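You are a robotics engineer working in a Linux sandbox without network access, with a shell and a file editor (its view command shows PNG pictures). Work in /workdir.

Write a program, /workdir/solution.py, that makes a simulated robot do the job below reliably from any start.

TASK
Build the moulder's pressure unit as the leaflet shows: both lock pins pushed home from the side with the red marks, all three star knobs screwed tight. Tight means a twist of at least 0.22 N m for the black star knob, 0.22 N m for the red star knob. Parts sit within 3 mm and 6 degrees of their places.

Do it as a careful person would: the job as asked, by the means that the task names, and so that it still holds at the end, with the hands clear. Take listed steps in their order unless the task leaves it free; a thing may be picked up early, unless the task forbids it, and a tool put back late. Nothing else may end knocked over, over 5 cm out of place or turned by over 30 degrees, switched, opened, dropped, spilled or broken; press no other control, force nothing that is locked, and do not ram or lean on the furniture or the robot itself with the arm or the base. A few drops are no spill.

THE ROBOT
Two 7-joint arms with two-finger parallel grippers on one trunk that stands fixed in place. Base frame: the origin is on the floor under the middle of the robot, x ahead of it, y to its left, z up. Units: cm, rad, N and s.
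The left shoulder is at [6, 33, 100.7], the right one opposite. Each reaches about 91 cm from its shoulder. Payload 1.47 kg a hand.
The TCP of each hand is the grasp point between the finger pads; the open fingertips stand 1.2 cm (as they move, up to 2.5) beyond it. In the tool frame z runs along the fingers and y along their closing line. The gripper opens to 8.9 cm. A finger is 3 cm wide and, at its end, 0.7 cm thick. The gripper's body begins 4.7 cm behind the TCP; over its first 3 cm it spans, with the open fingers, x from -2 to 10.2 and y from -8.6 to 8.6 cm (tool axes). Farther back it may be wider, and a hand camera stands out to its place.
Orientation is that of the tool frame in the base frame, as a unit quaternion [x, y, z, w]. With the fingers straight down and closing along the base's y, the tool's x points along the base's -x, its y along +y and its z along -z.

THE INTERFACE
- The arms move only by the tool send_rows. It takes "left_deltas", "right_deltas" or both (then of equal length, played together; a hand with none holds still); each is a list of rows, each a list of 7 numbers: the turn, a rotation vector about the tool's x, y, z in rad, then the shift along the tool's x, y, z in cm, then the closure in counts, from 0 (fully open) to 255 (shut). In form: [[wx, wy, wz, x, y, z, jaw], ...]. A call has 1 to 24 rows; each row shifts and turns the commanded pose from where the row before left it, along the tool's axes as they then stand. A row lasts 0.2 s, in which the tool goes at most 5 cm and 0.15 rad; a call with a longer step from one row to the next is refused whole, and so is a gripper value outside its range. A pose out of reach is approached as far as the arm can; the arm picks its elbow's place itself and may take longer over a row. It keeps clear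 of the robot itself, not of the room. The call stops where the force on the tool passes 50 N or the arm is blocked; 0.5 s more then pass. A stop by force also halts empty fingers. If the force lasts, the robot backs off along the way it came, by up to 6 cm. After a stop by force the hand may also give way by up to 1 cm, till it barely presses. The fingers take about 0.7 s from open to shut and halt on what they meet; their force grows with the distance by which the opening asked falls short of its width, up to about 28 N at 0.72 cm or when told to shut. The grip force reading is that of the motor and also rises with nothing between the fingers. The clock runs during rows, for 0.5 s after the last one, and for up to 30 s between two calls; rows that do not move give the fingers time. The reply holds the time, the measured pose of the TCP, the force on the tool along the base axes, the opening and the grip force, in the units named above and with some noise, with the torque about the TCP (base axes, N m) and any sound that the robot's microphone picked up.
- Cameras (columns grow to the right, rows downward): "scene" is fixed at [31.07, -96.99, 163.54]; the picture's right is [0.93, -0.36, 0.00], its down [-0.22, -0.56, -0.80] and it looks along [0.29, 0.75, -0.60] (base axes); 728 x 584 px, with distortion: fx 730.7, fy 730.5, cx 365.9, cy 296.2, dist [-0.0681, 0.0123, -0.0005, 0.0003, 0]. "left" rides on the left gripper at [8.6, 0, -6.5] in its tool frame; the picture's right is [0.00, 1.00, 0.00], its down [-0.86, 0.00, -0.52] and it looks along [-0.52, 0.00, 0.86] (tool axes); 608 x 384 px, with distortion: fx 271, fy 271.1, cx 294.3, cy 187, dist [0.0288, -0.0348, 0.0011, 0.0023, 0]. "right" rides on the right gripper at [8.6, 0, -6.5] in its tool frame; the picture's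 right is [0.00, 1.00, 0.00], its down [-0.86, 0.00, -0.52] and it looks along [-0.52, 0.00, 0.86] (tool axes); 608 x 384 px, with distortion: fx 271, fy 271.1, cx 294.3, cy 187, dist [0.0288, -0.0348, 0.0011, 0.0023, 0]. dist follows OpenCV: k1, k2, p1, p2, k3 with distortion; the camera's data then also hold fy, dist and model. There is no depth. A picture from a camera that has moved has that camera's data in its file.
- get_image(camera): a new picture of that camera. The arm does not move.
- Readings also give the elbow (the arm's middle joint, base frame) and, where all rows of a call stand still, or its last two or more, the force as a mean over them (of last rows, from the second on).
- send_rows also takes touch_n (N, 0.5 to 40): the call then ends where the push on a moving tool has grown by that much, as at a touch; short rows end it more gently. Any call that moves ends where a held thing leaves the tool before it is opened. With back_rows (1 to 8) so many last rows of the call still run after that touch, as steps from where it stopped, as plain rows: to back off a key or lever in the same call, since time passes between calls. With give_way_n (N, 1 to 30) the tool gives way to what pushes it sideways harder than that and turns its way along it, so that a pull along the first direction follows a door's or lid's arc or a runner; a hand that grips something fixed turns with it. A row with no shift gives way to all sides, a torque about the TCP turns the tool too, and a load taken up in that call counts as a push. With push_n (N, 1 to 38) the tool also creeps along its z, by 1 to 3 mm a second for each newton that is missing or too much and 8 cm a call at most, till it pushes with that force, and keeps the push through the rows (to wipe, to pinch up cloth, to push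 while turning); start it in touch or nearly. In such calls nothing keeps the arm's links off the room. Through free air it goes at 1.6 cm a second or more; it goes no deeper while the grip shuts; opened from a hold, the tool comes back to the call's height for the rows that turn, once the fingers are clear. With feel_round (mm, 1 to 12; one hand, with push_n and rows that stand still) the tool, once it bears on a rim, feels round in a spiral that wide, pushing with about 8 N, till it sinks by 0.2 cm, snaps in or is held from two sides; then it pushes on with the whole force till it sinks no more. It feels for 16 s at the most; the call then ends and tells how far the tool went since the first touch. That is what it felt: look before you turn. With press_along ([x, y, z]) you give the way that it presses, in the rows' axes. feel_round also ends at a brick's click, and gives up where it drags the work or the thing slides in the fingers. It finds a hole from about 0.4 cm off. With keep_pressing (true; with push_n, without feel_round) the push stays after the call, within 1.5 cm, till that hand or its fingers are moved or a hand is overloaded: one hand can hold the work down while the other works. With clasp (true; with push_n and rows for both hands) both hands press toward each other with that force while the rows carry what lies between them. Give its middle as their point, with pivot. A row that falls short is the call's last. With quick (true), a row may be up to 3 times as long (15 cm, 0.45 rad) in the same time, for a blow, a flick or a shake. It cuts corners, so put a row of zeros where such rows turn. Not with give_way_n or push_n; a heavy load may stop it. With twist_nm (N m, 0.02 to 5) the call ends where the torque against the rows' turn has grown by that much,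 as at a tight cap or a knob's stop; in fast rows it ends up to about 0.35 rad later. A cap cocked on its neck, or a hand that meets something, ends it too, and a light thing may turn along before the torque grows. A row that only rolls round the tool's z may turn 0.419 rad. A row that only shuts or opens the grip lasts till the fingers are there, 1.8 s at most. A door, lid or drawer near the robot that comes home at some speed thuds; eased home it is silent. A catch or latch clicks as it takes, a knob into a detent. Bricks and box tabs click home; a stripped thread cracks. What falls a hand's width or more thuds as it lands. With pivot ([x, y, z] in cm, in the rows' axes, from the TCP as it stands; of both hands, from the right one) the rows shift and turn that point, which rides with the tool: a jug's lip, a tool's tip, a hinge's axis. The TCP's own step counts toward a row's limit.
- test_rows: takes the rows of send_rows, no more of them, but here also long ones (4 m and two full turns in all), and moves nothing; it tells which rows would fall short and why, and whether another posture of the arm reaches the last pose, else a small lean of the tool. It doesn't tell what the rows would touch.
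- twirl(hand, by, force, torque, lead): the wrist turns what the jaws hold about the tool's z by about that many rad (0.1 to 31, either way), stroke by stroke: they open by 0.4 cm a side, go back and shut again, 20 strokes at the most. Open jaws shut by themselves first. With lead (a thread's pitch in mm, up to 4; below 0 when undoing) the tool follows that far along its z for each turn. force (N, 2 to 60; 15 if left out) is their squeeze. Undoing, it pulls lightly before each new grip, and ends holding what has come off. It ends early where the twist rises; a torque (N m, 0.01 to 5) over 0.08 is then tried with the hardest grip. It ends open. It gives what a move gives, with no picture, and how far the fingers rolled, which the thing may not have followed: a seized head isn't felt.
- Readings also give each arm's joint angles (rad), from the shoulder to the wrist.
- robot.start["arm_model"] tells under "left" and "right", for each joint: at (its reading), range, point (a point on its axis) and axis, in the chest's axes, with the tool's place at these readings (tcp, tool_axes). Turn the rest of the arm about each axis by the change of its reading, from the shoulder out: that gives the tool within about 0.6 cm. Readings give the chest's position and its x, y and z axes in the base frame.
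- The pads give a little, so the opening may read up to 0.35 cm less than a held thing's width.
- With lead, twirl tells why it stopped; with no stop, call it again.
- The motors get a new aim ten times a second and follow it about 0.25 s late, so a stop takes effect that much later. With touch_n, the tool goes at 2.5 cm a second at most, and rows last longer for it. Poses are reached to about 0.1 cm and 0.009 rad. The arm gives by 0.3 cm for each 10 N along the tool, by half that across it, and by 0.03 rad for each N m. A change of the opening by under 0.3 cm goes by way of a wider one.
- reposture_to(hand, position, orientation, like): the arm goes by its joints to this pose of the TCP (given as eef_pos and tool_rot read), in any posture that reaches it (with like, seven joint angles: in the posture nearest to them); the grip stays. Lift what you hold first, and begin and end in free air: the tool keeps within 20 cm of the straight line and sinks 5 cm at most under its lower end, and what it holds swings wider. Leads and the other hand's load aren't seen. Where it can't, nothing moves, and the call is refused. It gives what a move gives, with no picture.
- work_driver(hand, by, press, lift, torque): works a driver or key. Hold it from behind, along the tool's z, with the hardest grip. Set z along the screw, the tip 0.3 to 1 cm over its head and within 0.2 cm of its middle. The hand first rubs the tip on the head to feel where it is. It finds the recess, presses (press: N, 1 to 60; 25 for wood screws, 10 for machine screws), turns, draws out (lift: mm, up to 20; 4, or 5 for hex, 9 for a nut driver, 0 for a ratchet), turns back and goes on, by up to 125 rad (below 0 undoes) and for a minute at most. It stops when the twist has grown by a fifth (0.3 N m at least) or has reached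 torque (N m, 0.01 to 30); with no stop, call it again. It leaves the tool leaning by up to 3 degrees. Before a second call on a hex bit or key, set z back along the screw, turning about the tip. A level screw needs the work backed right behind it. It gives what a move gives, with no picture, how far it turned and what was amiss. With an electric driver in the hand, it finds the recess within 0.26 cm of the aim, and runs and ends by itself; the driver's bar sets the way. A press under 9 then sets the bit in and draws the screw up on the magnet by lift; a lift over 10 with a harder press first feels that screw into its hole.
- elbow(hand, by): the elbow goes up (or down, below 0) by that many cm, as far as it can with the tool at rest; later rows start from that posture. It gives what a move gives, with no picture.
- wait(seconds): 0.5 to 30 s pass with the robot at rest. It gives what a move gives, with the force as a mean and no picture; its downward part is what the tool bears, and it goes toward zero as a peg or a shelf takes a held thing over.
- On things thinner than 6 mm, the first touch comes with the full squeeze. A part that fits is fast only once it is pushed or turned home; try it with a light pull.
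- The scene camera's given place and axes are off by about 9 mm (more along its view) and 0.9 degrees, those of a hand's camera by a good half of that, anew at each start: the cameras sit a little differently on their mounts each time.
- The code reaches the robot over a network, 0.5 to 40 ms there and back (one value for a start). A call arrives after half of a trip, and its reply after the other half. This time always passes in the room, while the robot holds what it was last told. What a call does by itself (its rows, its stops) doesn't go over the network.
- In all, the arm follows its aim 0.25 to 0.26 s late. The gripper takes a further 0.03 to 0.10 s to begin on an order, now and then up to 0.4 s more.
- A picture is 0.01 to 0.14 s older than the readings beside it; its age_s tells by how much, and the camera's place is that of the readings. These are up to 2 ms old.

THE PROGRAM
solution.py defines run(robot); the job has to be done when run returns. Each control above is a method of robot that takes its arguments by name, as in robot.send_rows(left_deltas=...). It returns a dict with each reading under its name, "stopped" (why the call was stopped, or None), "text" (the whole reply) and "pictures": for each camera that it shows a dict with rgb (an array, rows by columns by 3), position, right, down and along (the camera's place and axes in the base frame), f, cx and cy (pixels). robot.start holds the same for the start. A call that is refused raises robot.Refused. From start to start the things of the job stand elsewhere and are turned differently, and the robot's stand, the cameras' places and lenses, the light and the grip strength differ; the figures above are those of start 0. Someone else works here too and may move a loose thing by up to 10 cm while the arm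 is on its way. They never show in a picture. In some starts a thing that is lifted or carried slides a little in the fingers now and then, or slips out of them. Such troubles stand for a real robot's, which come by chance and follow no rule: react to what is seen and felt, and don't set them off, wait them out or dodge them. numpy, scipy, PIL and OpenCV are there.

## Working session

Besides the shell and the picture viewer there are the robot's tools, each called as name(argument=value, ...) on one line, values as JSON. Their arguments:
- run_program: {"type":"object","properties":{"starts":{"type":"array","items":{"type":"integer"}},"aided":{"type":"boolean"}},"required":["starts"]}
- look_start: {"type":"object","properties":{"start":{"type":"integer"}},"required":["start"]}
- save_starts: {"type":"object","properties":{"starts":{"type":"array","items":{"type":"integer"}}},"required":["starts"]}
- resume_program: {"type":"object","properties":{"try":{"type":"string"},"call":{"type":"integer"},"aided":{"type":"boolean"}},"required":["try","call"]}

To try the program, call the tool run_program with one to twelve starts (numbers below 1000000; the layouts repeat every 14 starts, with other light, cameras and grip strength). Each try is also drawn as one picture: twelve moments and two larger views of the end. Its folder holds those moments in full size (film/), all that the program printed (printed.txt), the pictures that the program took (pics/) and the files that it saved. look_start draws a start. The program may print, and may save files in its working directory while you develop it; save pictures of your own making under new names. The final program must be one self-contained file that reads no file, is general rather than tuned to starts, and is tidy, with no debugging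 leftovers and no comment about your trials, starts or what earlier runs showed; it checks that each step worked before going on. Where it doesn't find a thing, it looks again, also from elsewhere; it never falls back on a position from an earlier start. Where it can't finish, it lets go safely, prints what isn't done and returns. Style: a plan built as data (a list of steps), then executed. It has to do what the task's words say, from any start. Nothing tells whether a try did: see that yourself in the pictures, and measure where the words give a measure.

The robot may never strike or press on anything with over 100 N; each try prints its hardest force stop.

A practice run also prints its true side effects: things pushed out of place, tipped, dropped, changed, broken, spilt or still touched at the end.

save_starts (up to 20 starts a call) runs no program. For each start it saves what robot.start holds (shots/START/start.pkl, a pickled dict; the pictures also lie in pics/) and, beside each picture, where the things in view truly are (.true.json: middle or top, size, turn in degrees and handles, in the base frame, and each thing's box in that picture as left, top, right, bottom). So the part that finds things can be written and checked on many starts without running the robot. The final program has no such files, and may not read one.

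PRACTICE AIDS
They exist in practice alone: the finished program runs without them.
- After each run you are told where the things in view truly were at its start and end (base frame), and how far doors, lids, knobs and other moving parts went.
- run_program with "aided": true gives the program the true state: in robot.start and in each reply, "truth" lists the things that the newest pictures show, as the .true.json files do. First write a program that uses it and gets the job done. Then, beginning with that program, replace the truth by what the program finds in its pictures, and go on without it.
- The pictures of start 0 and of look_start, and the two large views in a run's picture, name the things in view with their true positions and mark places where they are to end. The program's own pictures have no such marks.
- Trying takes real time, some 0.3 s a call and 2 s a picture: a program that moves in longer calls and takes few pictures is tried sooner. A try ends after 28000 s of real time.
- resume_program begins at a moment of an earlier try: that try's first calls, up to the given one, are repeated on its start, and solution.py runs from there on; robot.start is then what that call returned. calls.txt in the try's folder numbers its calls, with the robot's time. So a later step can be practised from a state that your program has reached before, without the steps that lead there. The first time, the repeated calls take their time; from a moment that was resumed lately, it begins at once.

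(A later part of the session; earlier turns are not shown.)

View /workdir/tmp/m0.png

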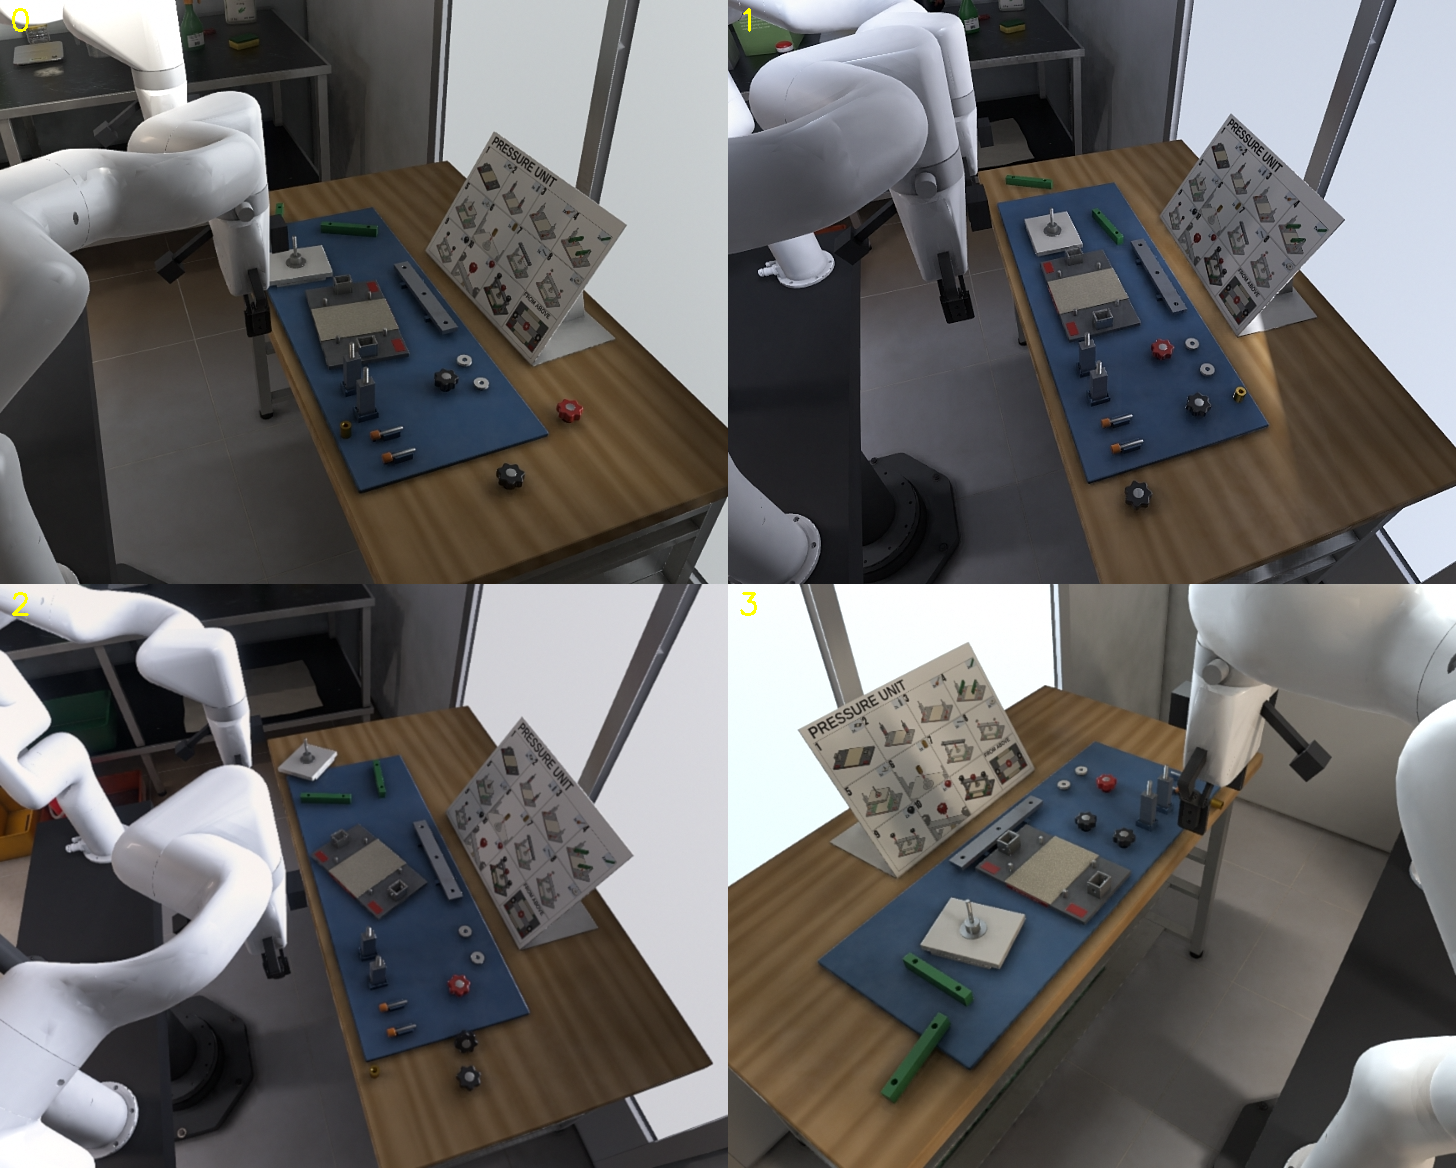

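View /workdir/tmp/m4.png

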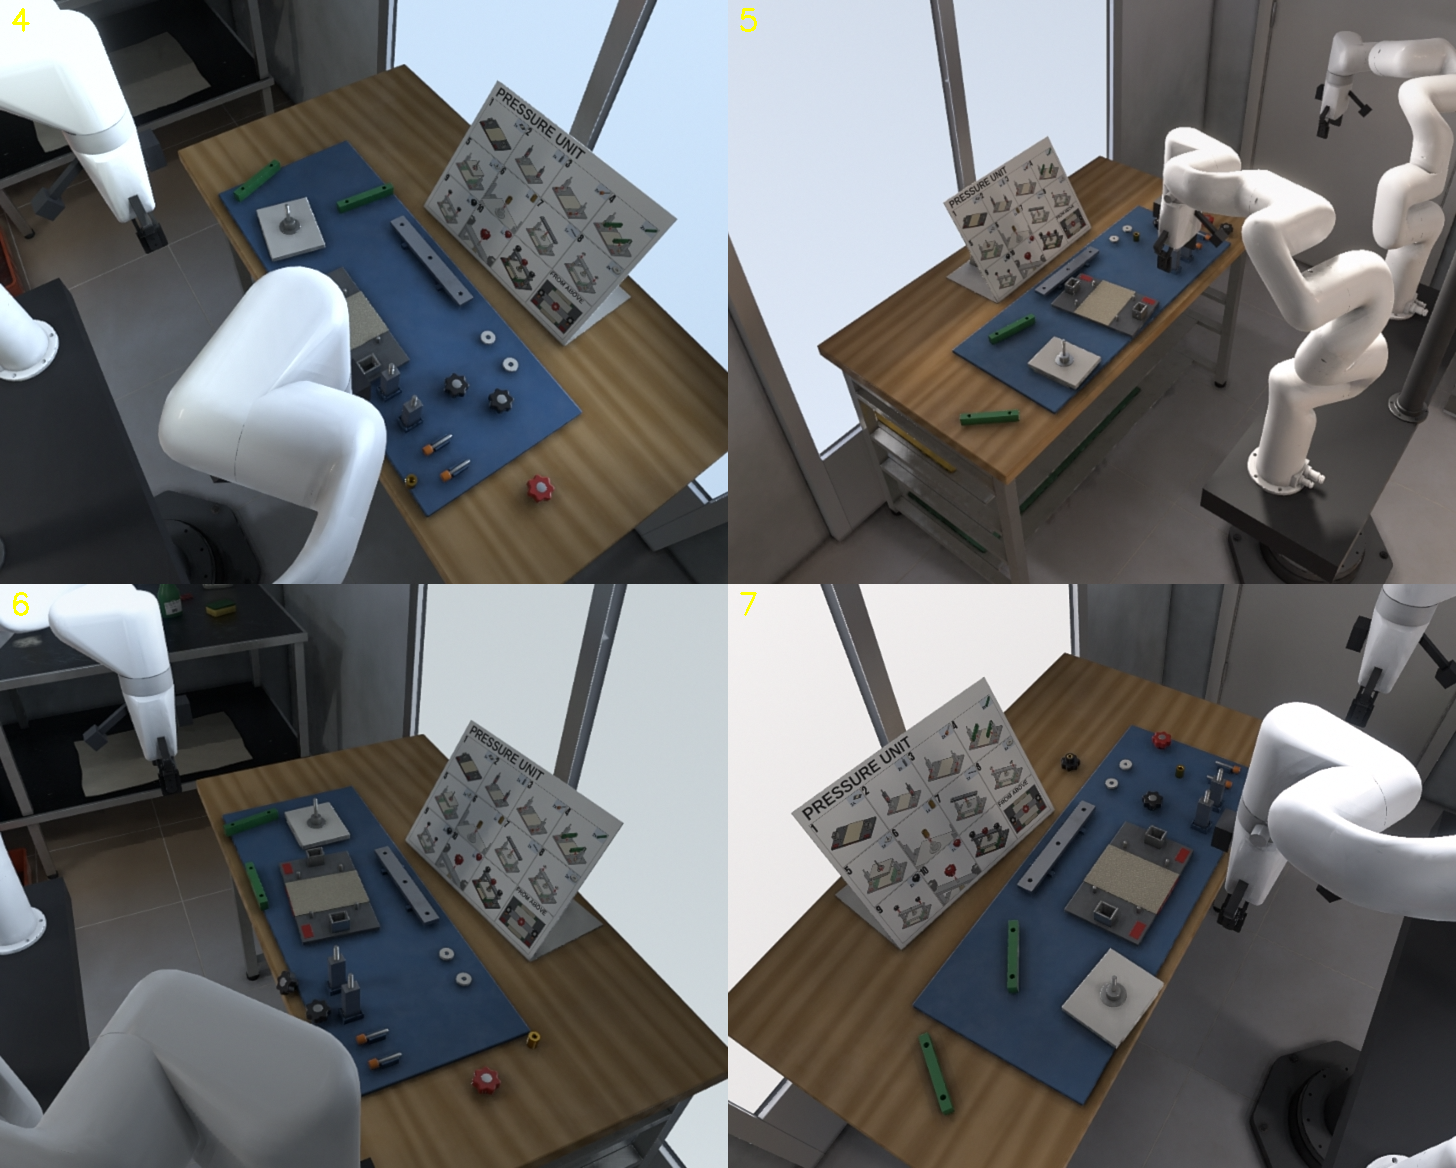

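View /workdir/tmp/m8.png

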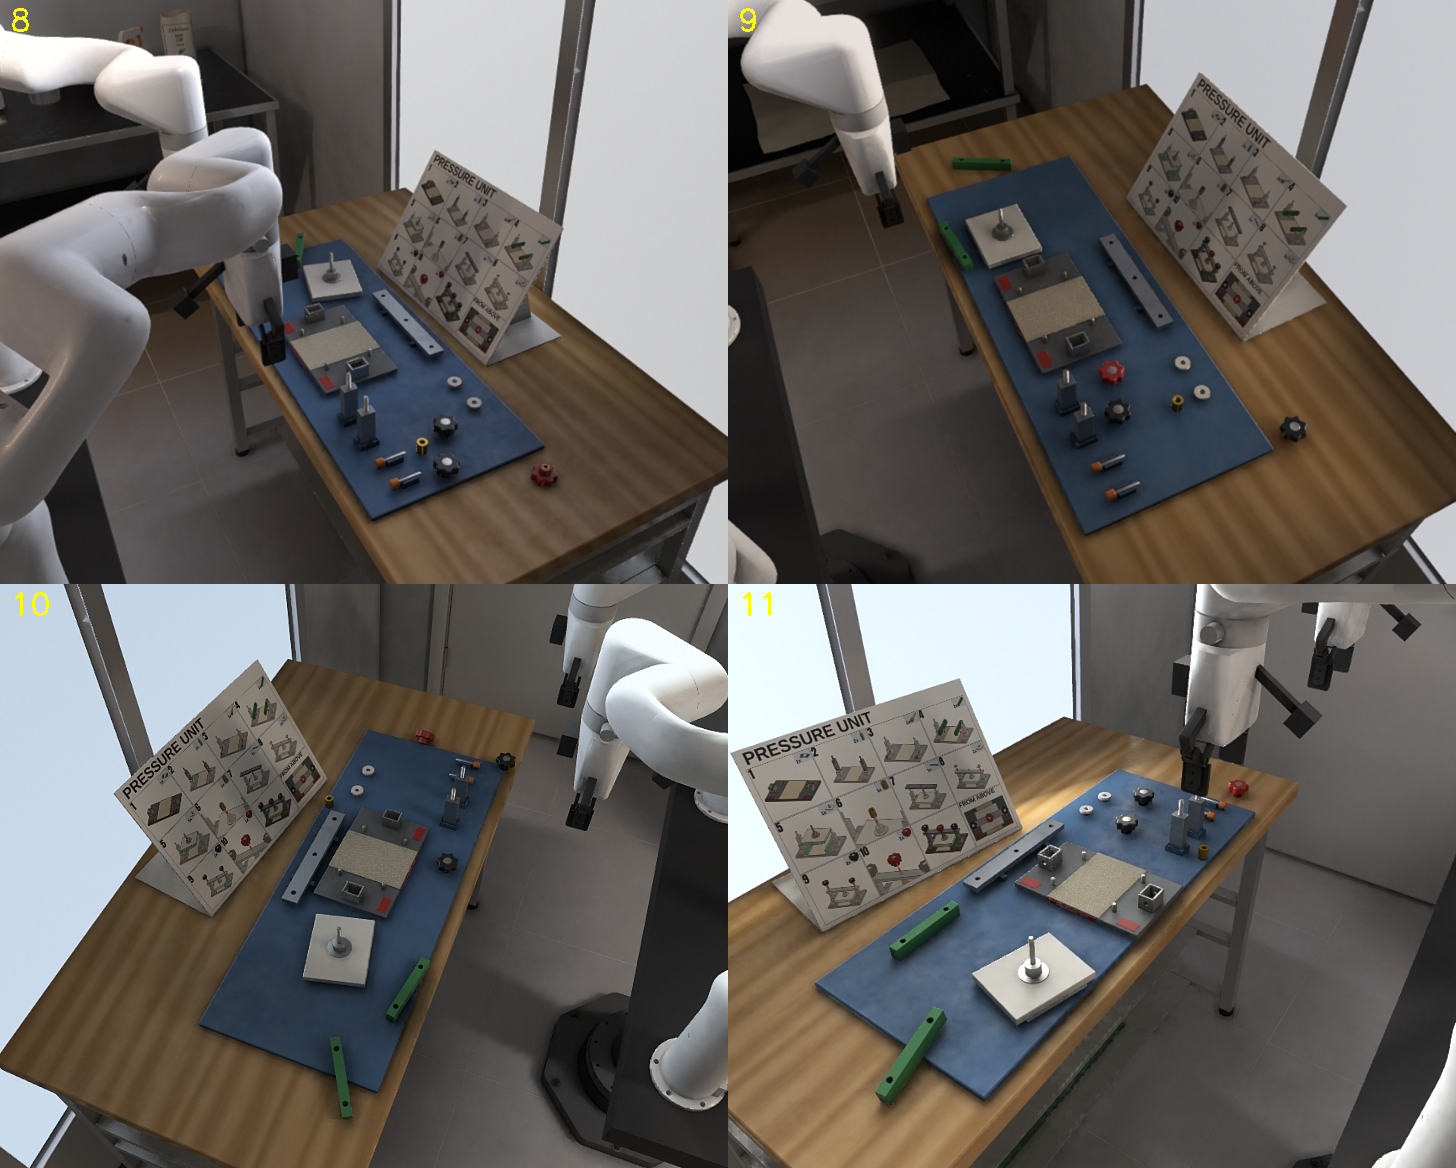

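View /workdir/tmp/m12.png

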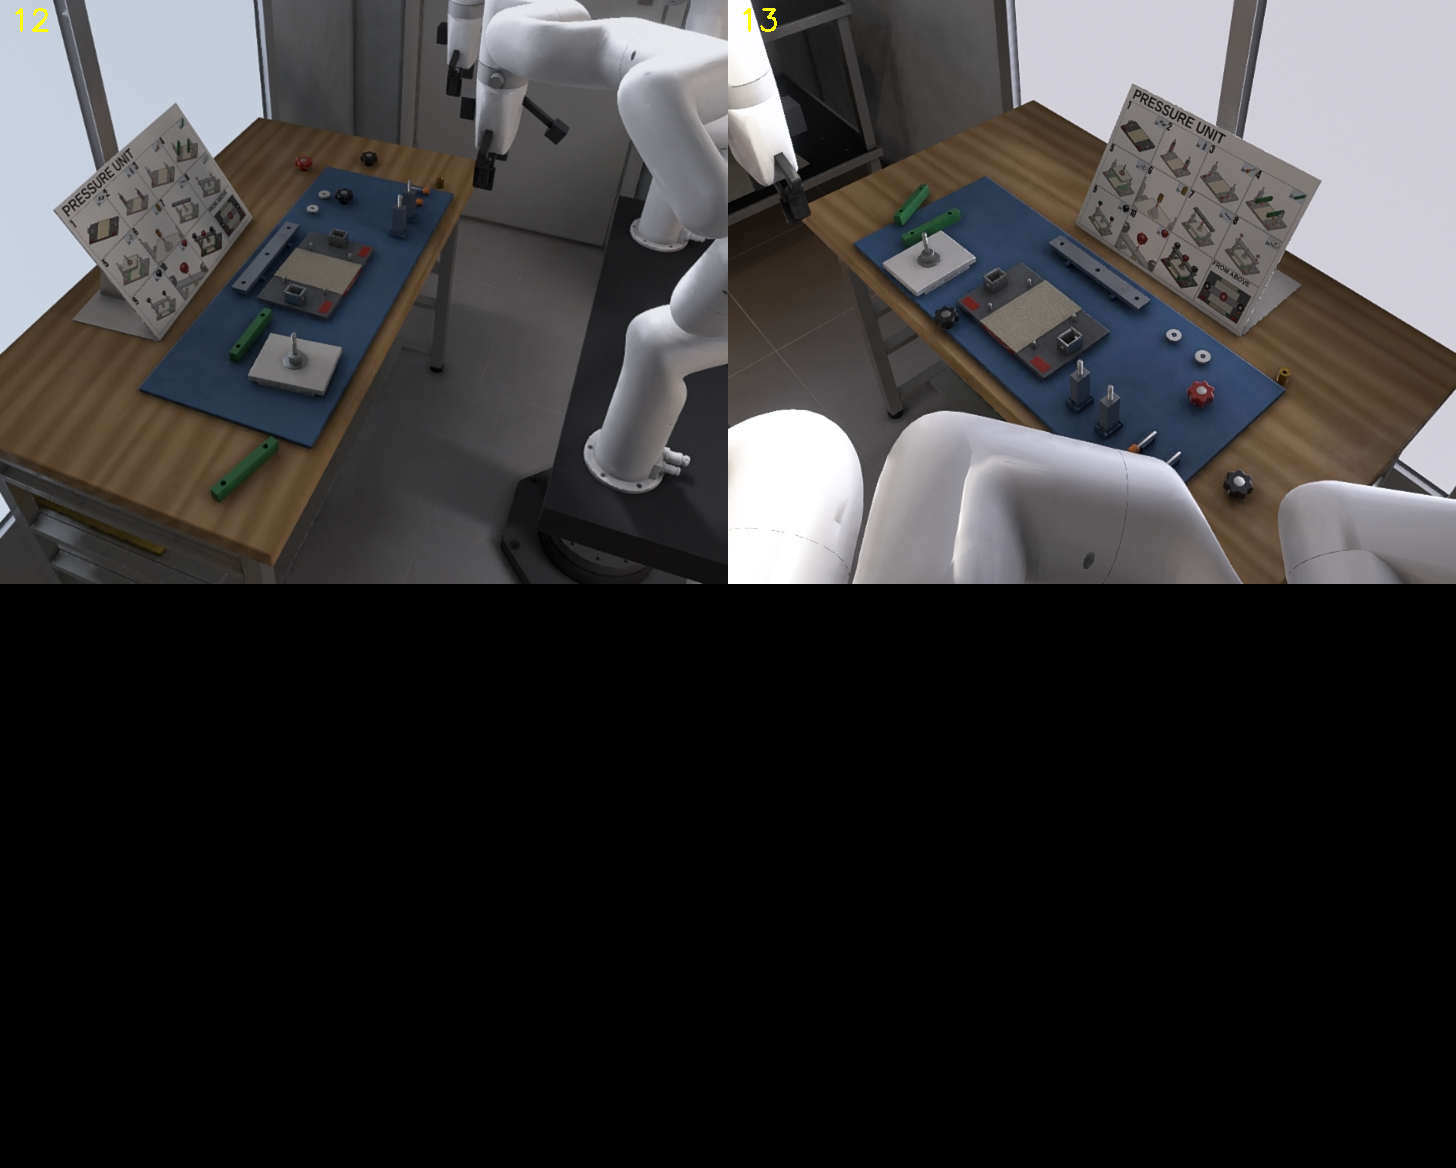

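```bash
cd /workdir; cat > solution.py <<'E'
import numpy as np, cv2, os, pickle
from scipy.spatial.transform import Rotation as Rot
def run(robot):
    print(os.getcwd(), os.listdir('.'), os.path.exists('/workdir/shots'))
    st={'r':robot.start}
    def pose(h):
        r=st['r']; return np.array(r[h+'_eef_pos']), Rot.from_quat(r[h+'_tool_rot'])
    def move(h,p,R,jaw=0):
        p0,R0=pose(h); p=np.array(p,float)
        dv=(R0.inv()*R).as_rotvec()
        n=int(max(1,np.ceil(np.linalg.norm(p-p0)/4),np.ceil(np.linalg.norm(dv)/0.14)))
        rows=[];Rc=R0
        for i in range(n):
            rows.append([*(dv/n),*Rc.inv().apply((p-p0)/n),jaw]); Rc=Rc*Rot.from_rotvec(dv/n)
        for i in range(0,n,24):
            st['r']=robot.send_rows(**{h+'_deltas':[list(map(float,x)) for x in rows[i:i+24]]})
        print(h,p,pose(h)[0],st['r']['stopped'],list(st['r'].get('pictures',{})))
    D=Rot.from_quat([0,1,0,0])
    def cam(h,c,R):
        move(h,np.array(c)-R.apply([8.6,0,-6.5]),R)
        r=robot.get_image(camera=h)
        print(r['text'][:200])
    move('right',[42,-40,108],D)
    print(st['r']['text'])
    R=Rot.from_euler('y',-30,degrees=True)*D
    cam('left',[62,9,108],R)
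    for z,x in [(106,78),(98,73),(91.5,70)]:
        for y in [22,9,-4]:
            if x>72 or True:
                cam('left',[x,y,z+3],R)
    move('left',[55,20,110],D)
E
echo
```

```text
(no output)
```

```bash
cd /workdir; python3 - <<'E'
import pickle,cv2,numpy as np
# triangulate the leaflet's corners from two starts of the same board place
from scipy.spatial.transform import Rotation as Rot
def ray(s,uv):
    c=pickle.load(open(f'shots/{s}/start.pkl','rb'))['pictures']['scene']
    K=np.array([[c['f'],0,c['cx']],[0,c['fy'],c['cy']],[0,0,1]])
    x,y=cv2.undistortPoints(np.array([[uv]],float),K,c['dist'])[0,0]
    d=c['right']*x+c['down']*y+c['along'];return c['position'],d/np.linalg.norm(d)
def tri(rs):
    A=sum(np.eye(3)-np.outer(d,d) for p,d in rs);b=sum((np.eye(3)-np.outer(d,d))@p for p,d in rs);return np.linalg.solve(A,b)
print(tri([ray(0,(494,131)),ray(11,(731-728,752-584))]))
print(tri([ray(0,(626,220)),ray(11,(960-728,679-584))]))
print(tri([ray(0,(536,362)),ray(11,(1020-728,829-584))]))
print(tri([ray(0,(426,251)),ray(11,(822-728,932-584))]))
E
```

```text
[114.79958538  36.58209107  96.94102203]
[113.62163657 -10.6613485   97.51265577]
[99.91604615 -9.7993027  67.44427645]
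[100.49892831  37.64880251  67.55718961]
```

```bash
cd /workdir; python3 - <<'E'
import pickle,cv2,numpy as np
def ray(s,uv):
    c=pickle.load(open(f'shots/{s}/start.pkl','rb'))['pictures']['scene']
    K=np.array([[c['f'],0,c['cx']],[0,c['fy'],c['cy']],[0,0,1]])
    x,y=cv2.undistortPoints(np.array([[uv]],float),K,c['dist'])[0,0]
    d=c['right']*x+c['down']*y+c['along'];return c['position'],d/np.linalg.norm(d)
def pl(s,uv,z=74,ax=2):
    p,d=ray(s,uv);return p+d*(z-p[ax])/d[ax]
print(pl(0,(536,362)),pl(0,(426,251)),pl(0,(626,220),pl(0,(536,362))[1],1),pl(0,(494,131),pl(0,(426,251))[1],1))
print(pl(11,(1020-728,829-584)),pl(11,(822-728,932-584)))
print('board',pl(0,(547,433),75),pl(0,(360,489),75),pl(0,(373,208),75))
print('table',pl(0,(447,161)),pl(0,(300,330)),pl(0,(728,495)), pl(0,(385,583)))
for s,a,b in [(1,(1240-728,333),(1161-728,217)),(2,(522,948-584),(446,812-584)),(3,(895-728,876),(1031-728,762)),(4,(565,343),(426,206)),(6,(530,958-584),(407,838-584)),(7,(900-728,948-584),(1053-728,812-584))]:
    if s==3: a=(a[0],a[1]-584);b=(b[0],b[1]-584)
    print(s,pl(s,a),pl(s,b))
E
```

```text
[ 96.67930109 -14.85341383  74.        ] [93.65116309 26.44241493 74.        ] [109.88840511 -14.85341383 101.43820207] [107.96826036  26.44241493 100.60260808]
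[90.60027842 -1.12068663 74.        ] [95.78302322 40.80113391 74.        ]
board [ 88.32869757 -31.45830414  75.        ] [ 55.87838033 -30.87524843  75.        ] [89.08304405 47.13055487 75.        ]
table [118.34387843  65.53771882  74.        ] [59.00521506  9.86035514 74.        ] [107.91347467 -52.17649861  74.        ] [ 53.61648539 -46.24468813  74.        ]
1 [ 89.59226619 -14.24325684  74.        ] [89.26415935 26.56552186 74.        ]
2 [ 90.30481373 -22.061044    74.        ] [89.67317745 19.11909616 74.        ]
3 [92.92193093 21.09543217 74.        ] [ 95.53150986 -23.96163946  74.        ]
4 [ 93.69295517 -18.84078125  74.        ] [91.75899369 22.93516739 74.        ]
6 [ 93.56024942 -11.06742646  74.        ] [87.64242267 30.2582177  74.        ]
7 [94.12094922 36.63715963 74.        ] [87.50026933 -4.4008792  74.        ]
```

```bash
cd /workdir; python3 - <<'E'
s=open('solution.py').read()
i=s.index("    R=Rot.from_euler('y',-30")
s=s[:i]+'''    R=Rot.from_euler('y',-35,degrees=True)*D
    cam('left',[66,9,104],R)
    for z,x in [(101,80),(93,79),(87,78)]:
        for y in [21,11]:
            cam('left',[x,y,z],R)
    move('left',[60,40,110],D)
    for z,x in [(101,80),(93,79),(87,78)]:
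        for y in [0,-10]:
            cam('right',[x,y,z],R)
    move('right',[70,-20,110],R)
'''
open('solution.py','w').write(s)
E
```

```text
(no output)
```

run_program(starts=[0], aided=true)

```text
start 0: the program ran to its end; ended at 26 s after 29 calls; force stops 0; side effects: none; picture: runs/002_start0/film.png
truly, at the start (base frame, cm): moulder bed middle [66.0, 7.4, 77.0], turned 83.0 degrees; side guide middle [76.3, 39.7, 76.1], turned -119.0 degrees; bridge upright middle [59.5, -9.5, 80.2], turned -90.0 degrees; lock pin middle [60.9, -22.0, 76.3], turned -90.0 degrees; nylon washer middle [80.5, -10.5, 75.9], turned -90.0 degrees; side guide middle [62.2, 49.3, 76.1], turned 162.0 degrees; bridge upright middle [59.5, -16.0, 80.2], turned -90.0 degrees; lock pin middle [60.9, -27.0, 76.3], turned -90.0 degrees; nylon washer middle [80.5, -17.0, 75.9], turned -90.0 degrees; pressure plate middle [60.8, 29.7, 79.2], turned 174.0 degrees; gap sleeve middle [54.9, -19.1, 76.1], turned -53.0 degrees; bridge bar middle [81.5, 9.5, 76.5], turned -90.0 degrees; black star knob middle [74.7, -14.8, 76.3], turned 132.0 degrees; black star knob middle [75.1, -36.8, 75.3], turned -119.0 degrees; red star knob middle [91.2, -28.1, 75.3], turned -123.0 degrees
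truly, at the end (base frame, cm): moulder bed middle [66.0, 7.4, 77.0], turned 83.0 degrees; side guide middle [76.3, 39.7, 76.1], turned -119.0 degrees; bridge upright middle [59.5, -9.5, 80.2], turned -90.0 degrees; lock pin middle [60.9, -22.0, 76.3], turned -90.0 degrees; nylon washer middle [80.5, -10.5, 75.9], turned -90.0 degrees; side guide middle [62.2, 49.3, 76.1], turned 162.0 degrees; bridge upright middle [59.5, -16.0, 80.2], turned -90.0 degrees; lock pin middle [60.9, -27.0, 76.3], turned -90.0 degrees; nylon washer middle [80.5, -17.0, 75.9], turned -90.0 degrees; pressure plate middle [60.8, 29.7, 79.2], turned 174.0 degrees; gap sleeve middle [54.9, -19.1, 76.1], turned -53.0 degrees; bridge bar middle [81.5, 9.5, 76.5], turned -90.0 degrees; black star knob middle [74.7, -14.8, 76.3], turned 132.0 degrees; black star knob middle [75.1, -36.8, 75.3], turned -119.0 degrees; red star knob middle [91.2, -28.1, 75.3], turned -123.0 degrees
/workdir/runs/002_start0 ['.link', 'solution.py', 'printed.txt', 'pics'] True
right [ 42. -40. 108.] [ 41.98 -40.01 107.91] None []
time_s: 1.8
left_eef_pos: [37.61, 10.89, 110.82]
left_tool_rot: [0.0, 1.0, 0.0, 0.0]
left_contact_force: [-0.1, 0.3, 0.0]
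left_moment: [-0.01, 0.01, 0.0]
left_opening: 8.9
left_gripper_force: 0.0
left_joint angles: [0.895, -0.314, -0.232, 1.946, -0.072, 1.501, -2.463]
left_elbow: [4.32, 37.04, 130.31]
right_eef_pos: [41.98, -40.01, 107.91]
right_tool_rot: [0.0, 1.0, 0.001, 0.001]
right_contact_force: [0.2, 0.1, -0.3]
right_moment: [0.01, 0.02, 0.01]
right_opening: 8.88
right_gripper_force: 0.1
right_joint angles: [1.166, -0.81, -0.894, 2.051, -0.6, 1.653, -2.742]
right_elbow: [2.36, -52.19, 123.27]
right joints allow a turn about the tool's z of: [6.283, -0.873]
chest position: [0.01, 0.02, 100.71]
chest axes: [[1.0, -0.0001, 0.0], [0.0001, 1.0, -0.0001], [0.0, 0.0001, 1.0]]
left [ 76.77295442   9.         103.60826906] [ 76.76   9.17 103.44] None []
taken
left [ 90.77295442  21.         100.60826906] [ 87.78  18.49 101.44] None []
taken
left [ 90.77295442  11.         100.60826906] [ 87.77  18.19 101.37] None []
taken
left [89.77295442 21.         92.60826906] [89.81 20.9  92.66] None []
taken
left [89.77295442 11.         92.60826906] [89.8  20.96 92.61] None []
taken
left [88.77295442 21.         86.60826906] [88.68 20.99 86.56] None []
taken
left [88.77295442 11.         86.60826906] [88.73 14.01 86.69] None []
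taken
left [ 60.  40. 110.] [ 60.22  39.97 109.97] None []
right [ 90.77295442   0.         100.60826906] [ 81.45  -7.6  101.98] None []
taken
right [ 90.77295442 -10.         100.60826906] [ 81.59  -7.65 101.87] None []
taken
right [89.77295442  0.         92.60826906] [ 81.68  -7.45 101.66] None []
taken
right [ 89.77295442 -10.          92.60826906] [ 82.23  -7.78 100.92] None []
taken
right [88.77295442  0.         86.60826906] [82.7  -7.22 99.65] None []
taken
right [ 88.77295442 -10.          86.60826906] [86.07 -8.85 92.11] None []
taken
right [ 70. -20. 110.] [ 69.75 -20.2  109.84] None []
```

```bash
cd /workdir; ls runs/002_start0 runs/002_start0/pics; cat runs/002_start0/calls.txt | head; python3 - <<'E'
import cv2,glob,numpy as np
fs=sorted(glob.glob('runs/002_start0/pics/*.png'))
ims=[cv2.imread(f)[::-1,::-1] for f in fs if 'scene' not in f and '000' not in f]
print(len(ims))
while len(ims)%3: ims.append(ims[0]*0)
cv2.imwrite('tmp/a.png',np.vstack([np.hstack(ims[i:i+3]) for i in range(0,len(ims),3)]))
E
```

```text
runs/002_start0:
calls.txt
film
film.png
pics
printed.txt
solution.py

runs/002_start0/pics:
000_left.json
000_left.png
000_right.json
000_right.png
000_scene.json
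000_scene.png
003_left.json
003_left.png
006_left.json
006_left.png
008_left.json
008_left.png
010_left.json
010_left.png
012_left.json
012_left.png
014_left.json
014_left.png
017_left.json
017_left.png
021_right.json
021_right.png
023_right.json
023_right.png
025_right.json
025_right.png
027_right.json
027_right.png
029_right.json
029_right.png
031_right.json
031_right.png
1 1.8 s send_rows
2 4.5 s send_rows
3 4.5 s get_image
4 6.4 s send_rows
5 6.4 s get_image
6 7.2 s send_rows
7 7.2 s get_image
8 8.5 s send_rows
9 8.5 s get_image
10 9.3 s send_rows
13
```

View /workdir/tmp/a.png

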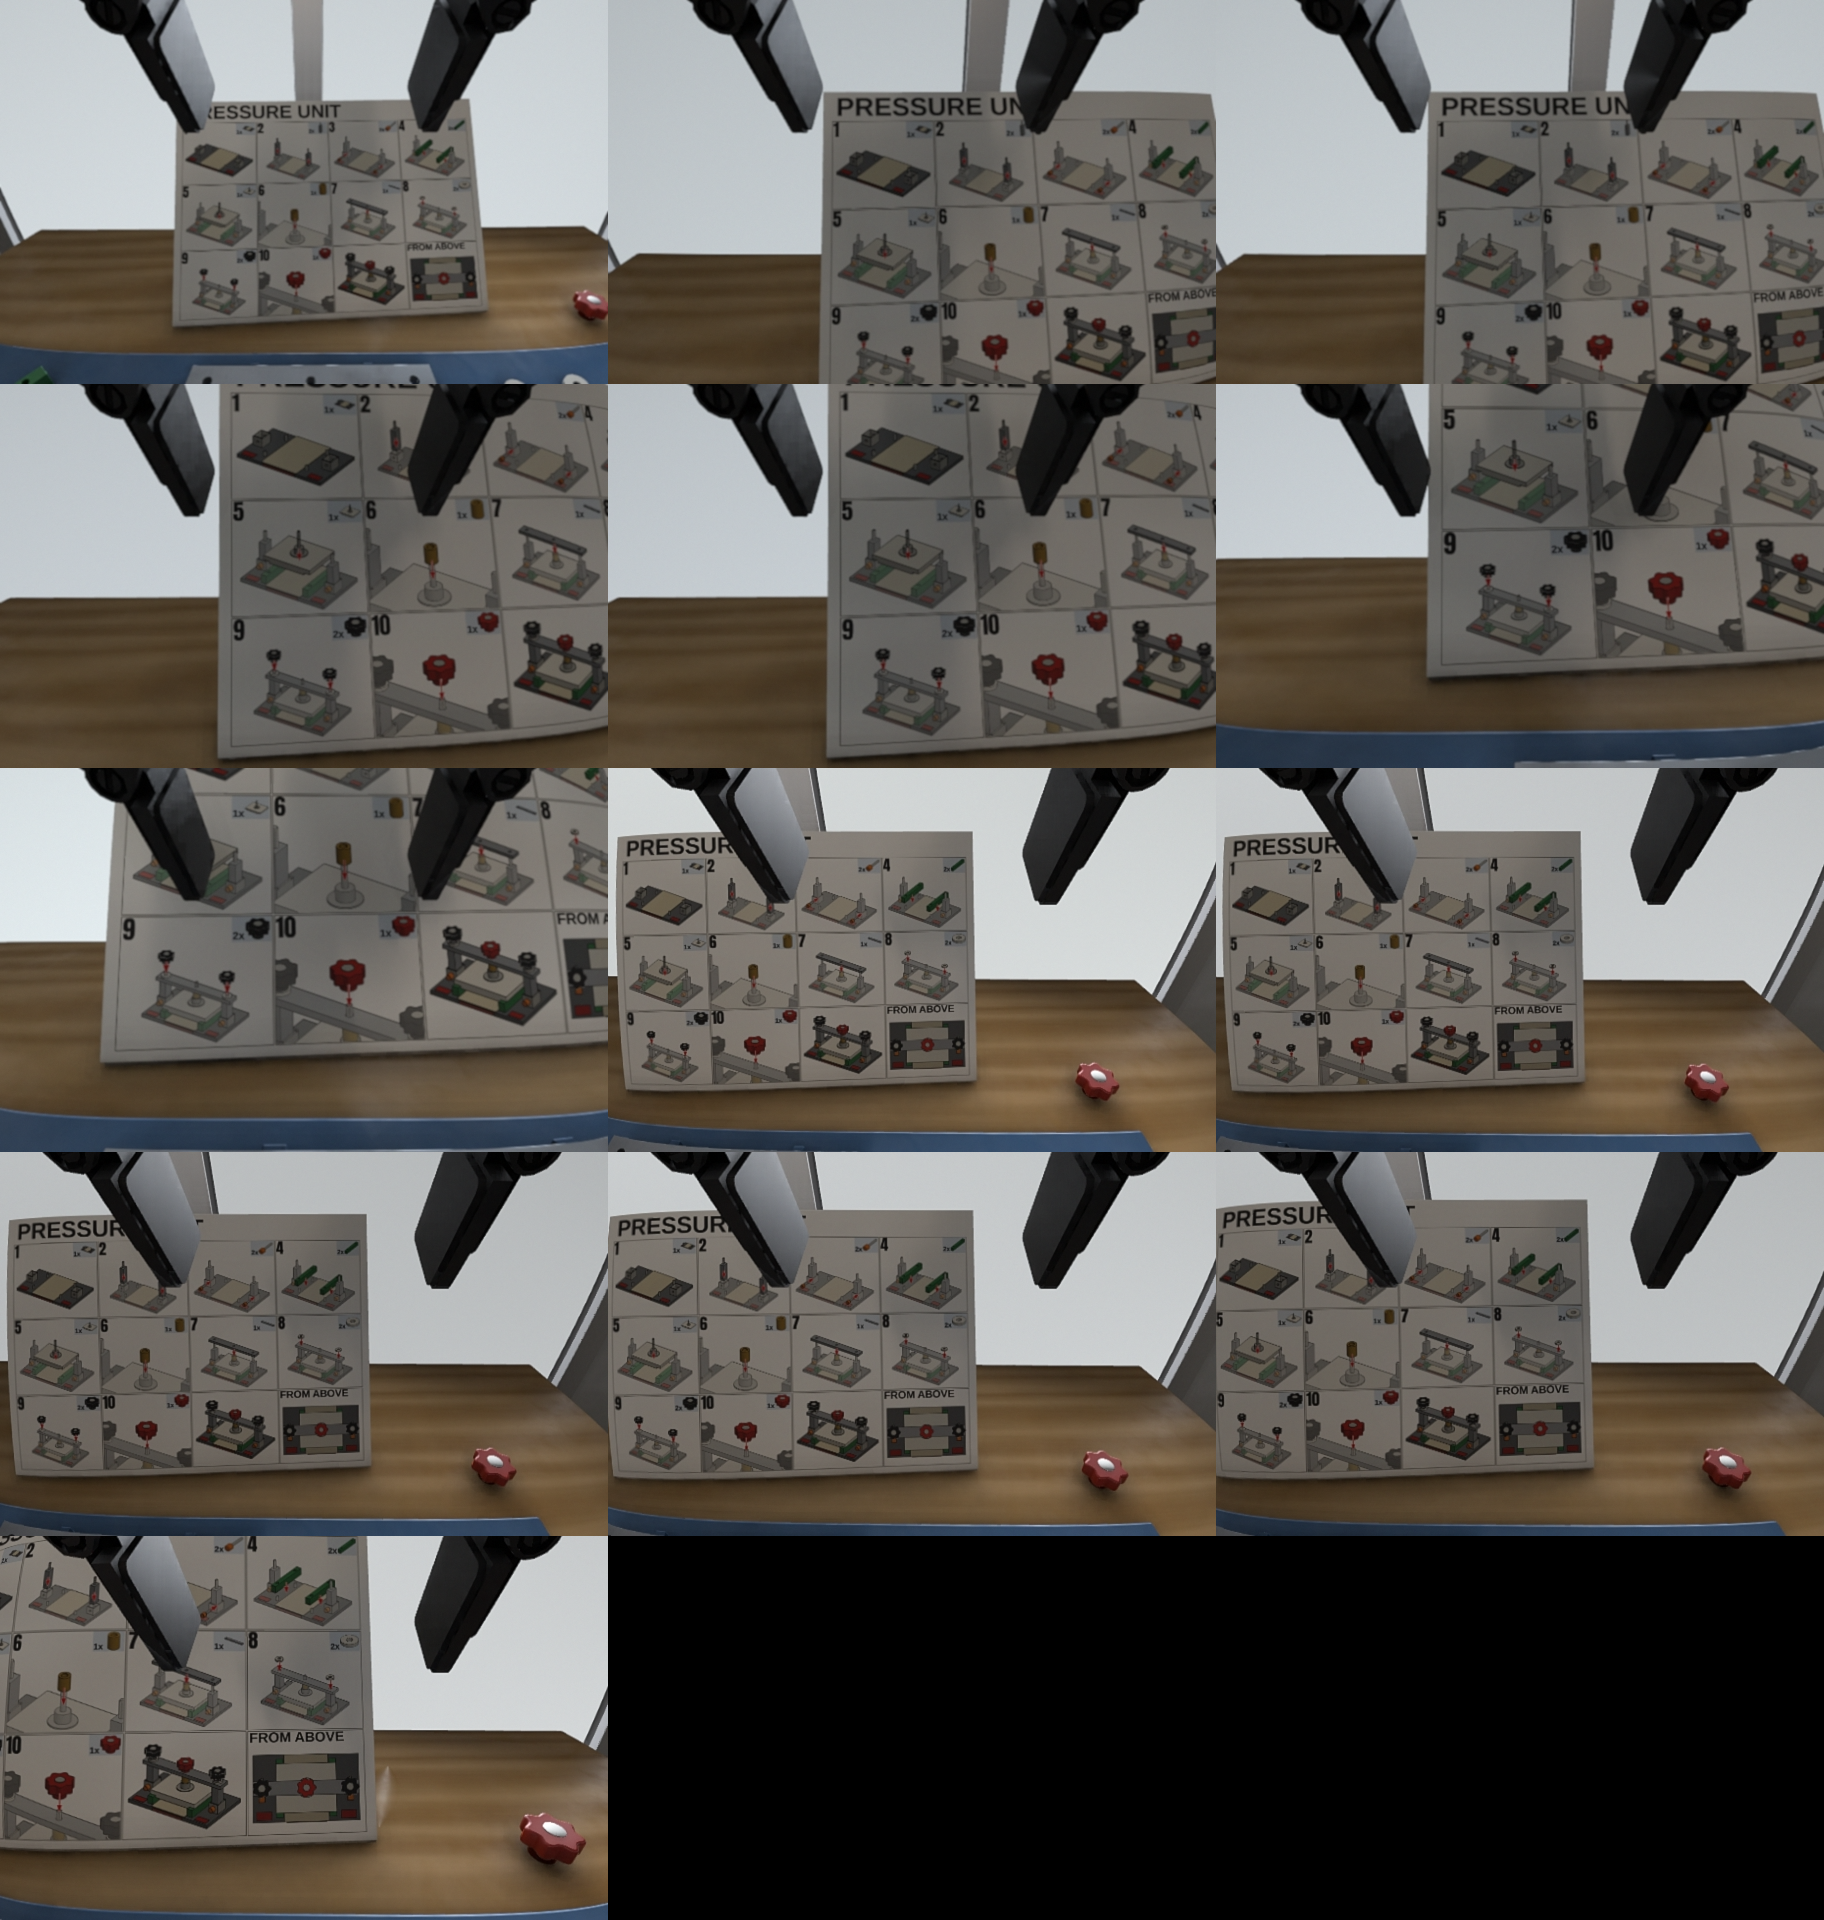

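```bash
cd /workdir; python3 - <<'E'
import cv2,glob,numpy as np
def g(f,box,s):
    im=cv2.imread('runs/002_start0/pics/'+f)[::-1,::-1]
    im=im[box[1]:box[3],box[0]:box[2]]
    im=cv2.resize(im,None,fx=s,fy=s,interpolation=cv2.INTER_CUBIC)
    return np.clip(im*1.7,0,255).astype('u1')
a=g('031_right.png',(0,0,380,310),4)
b=g('010_left.png',(220,0,600,370),4)
cv2.imwrite('tmp/a.png',a);cv2.imwrite('tmp/b.png',b)
E
```

```text
(no output)
```

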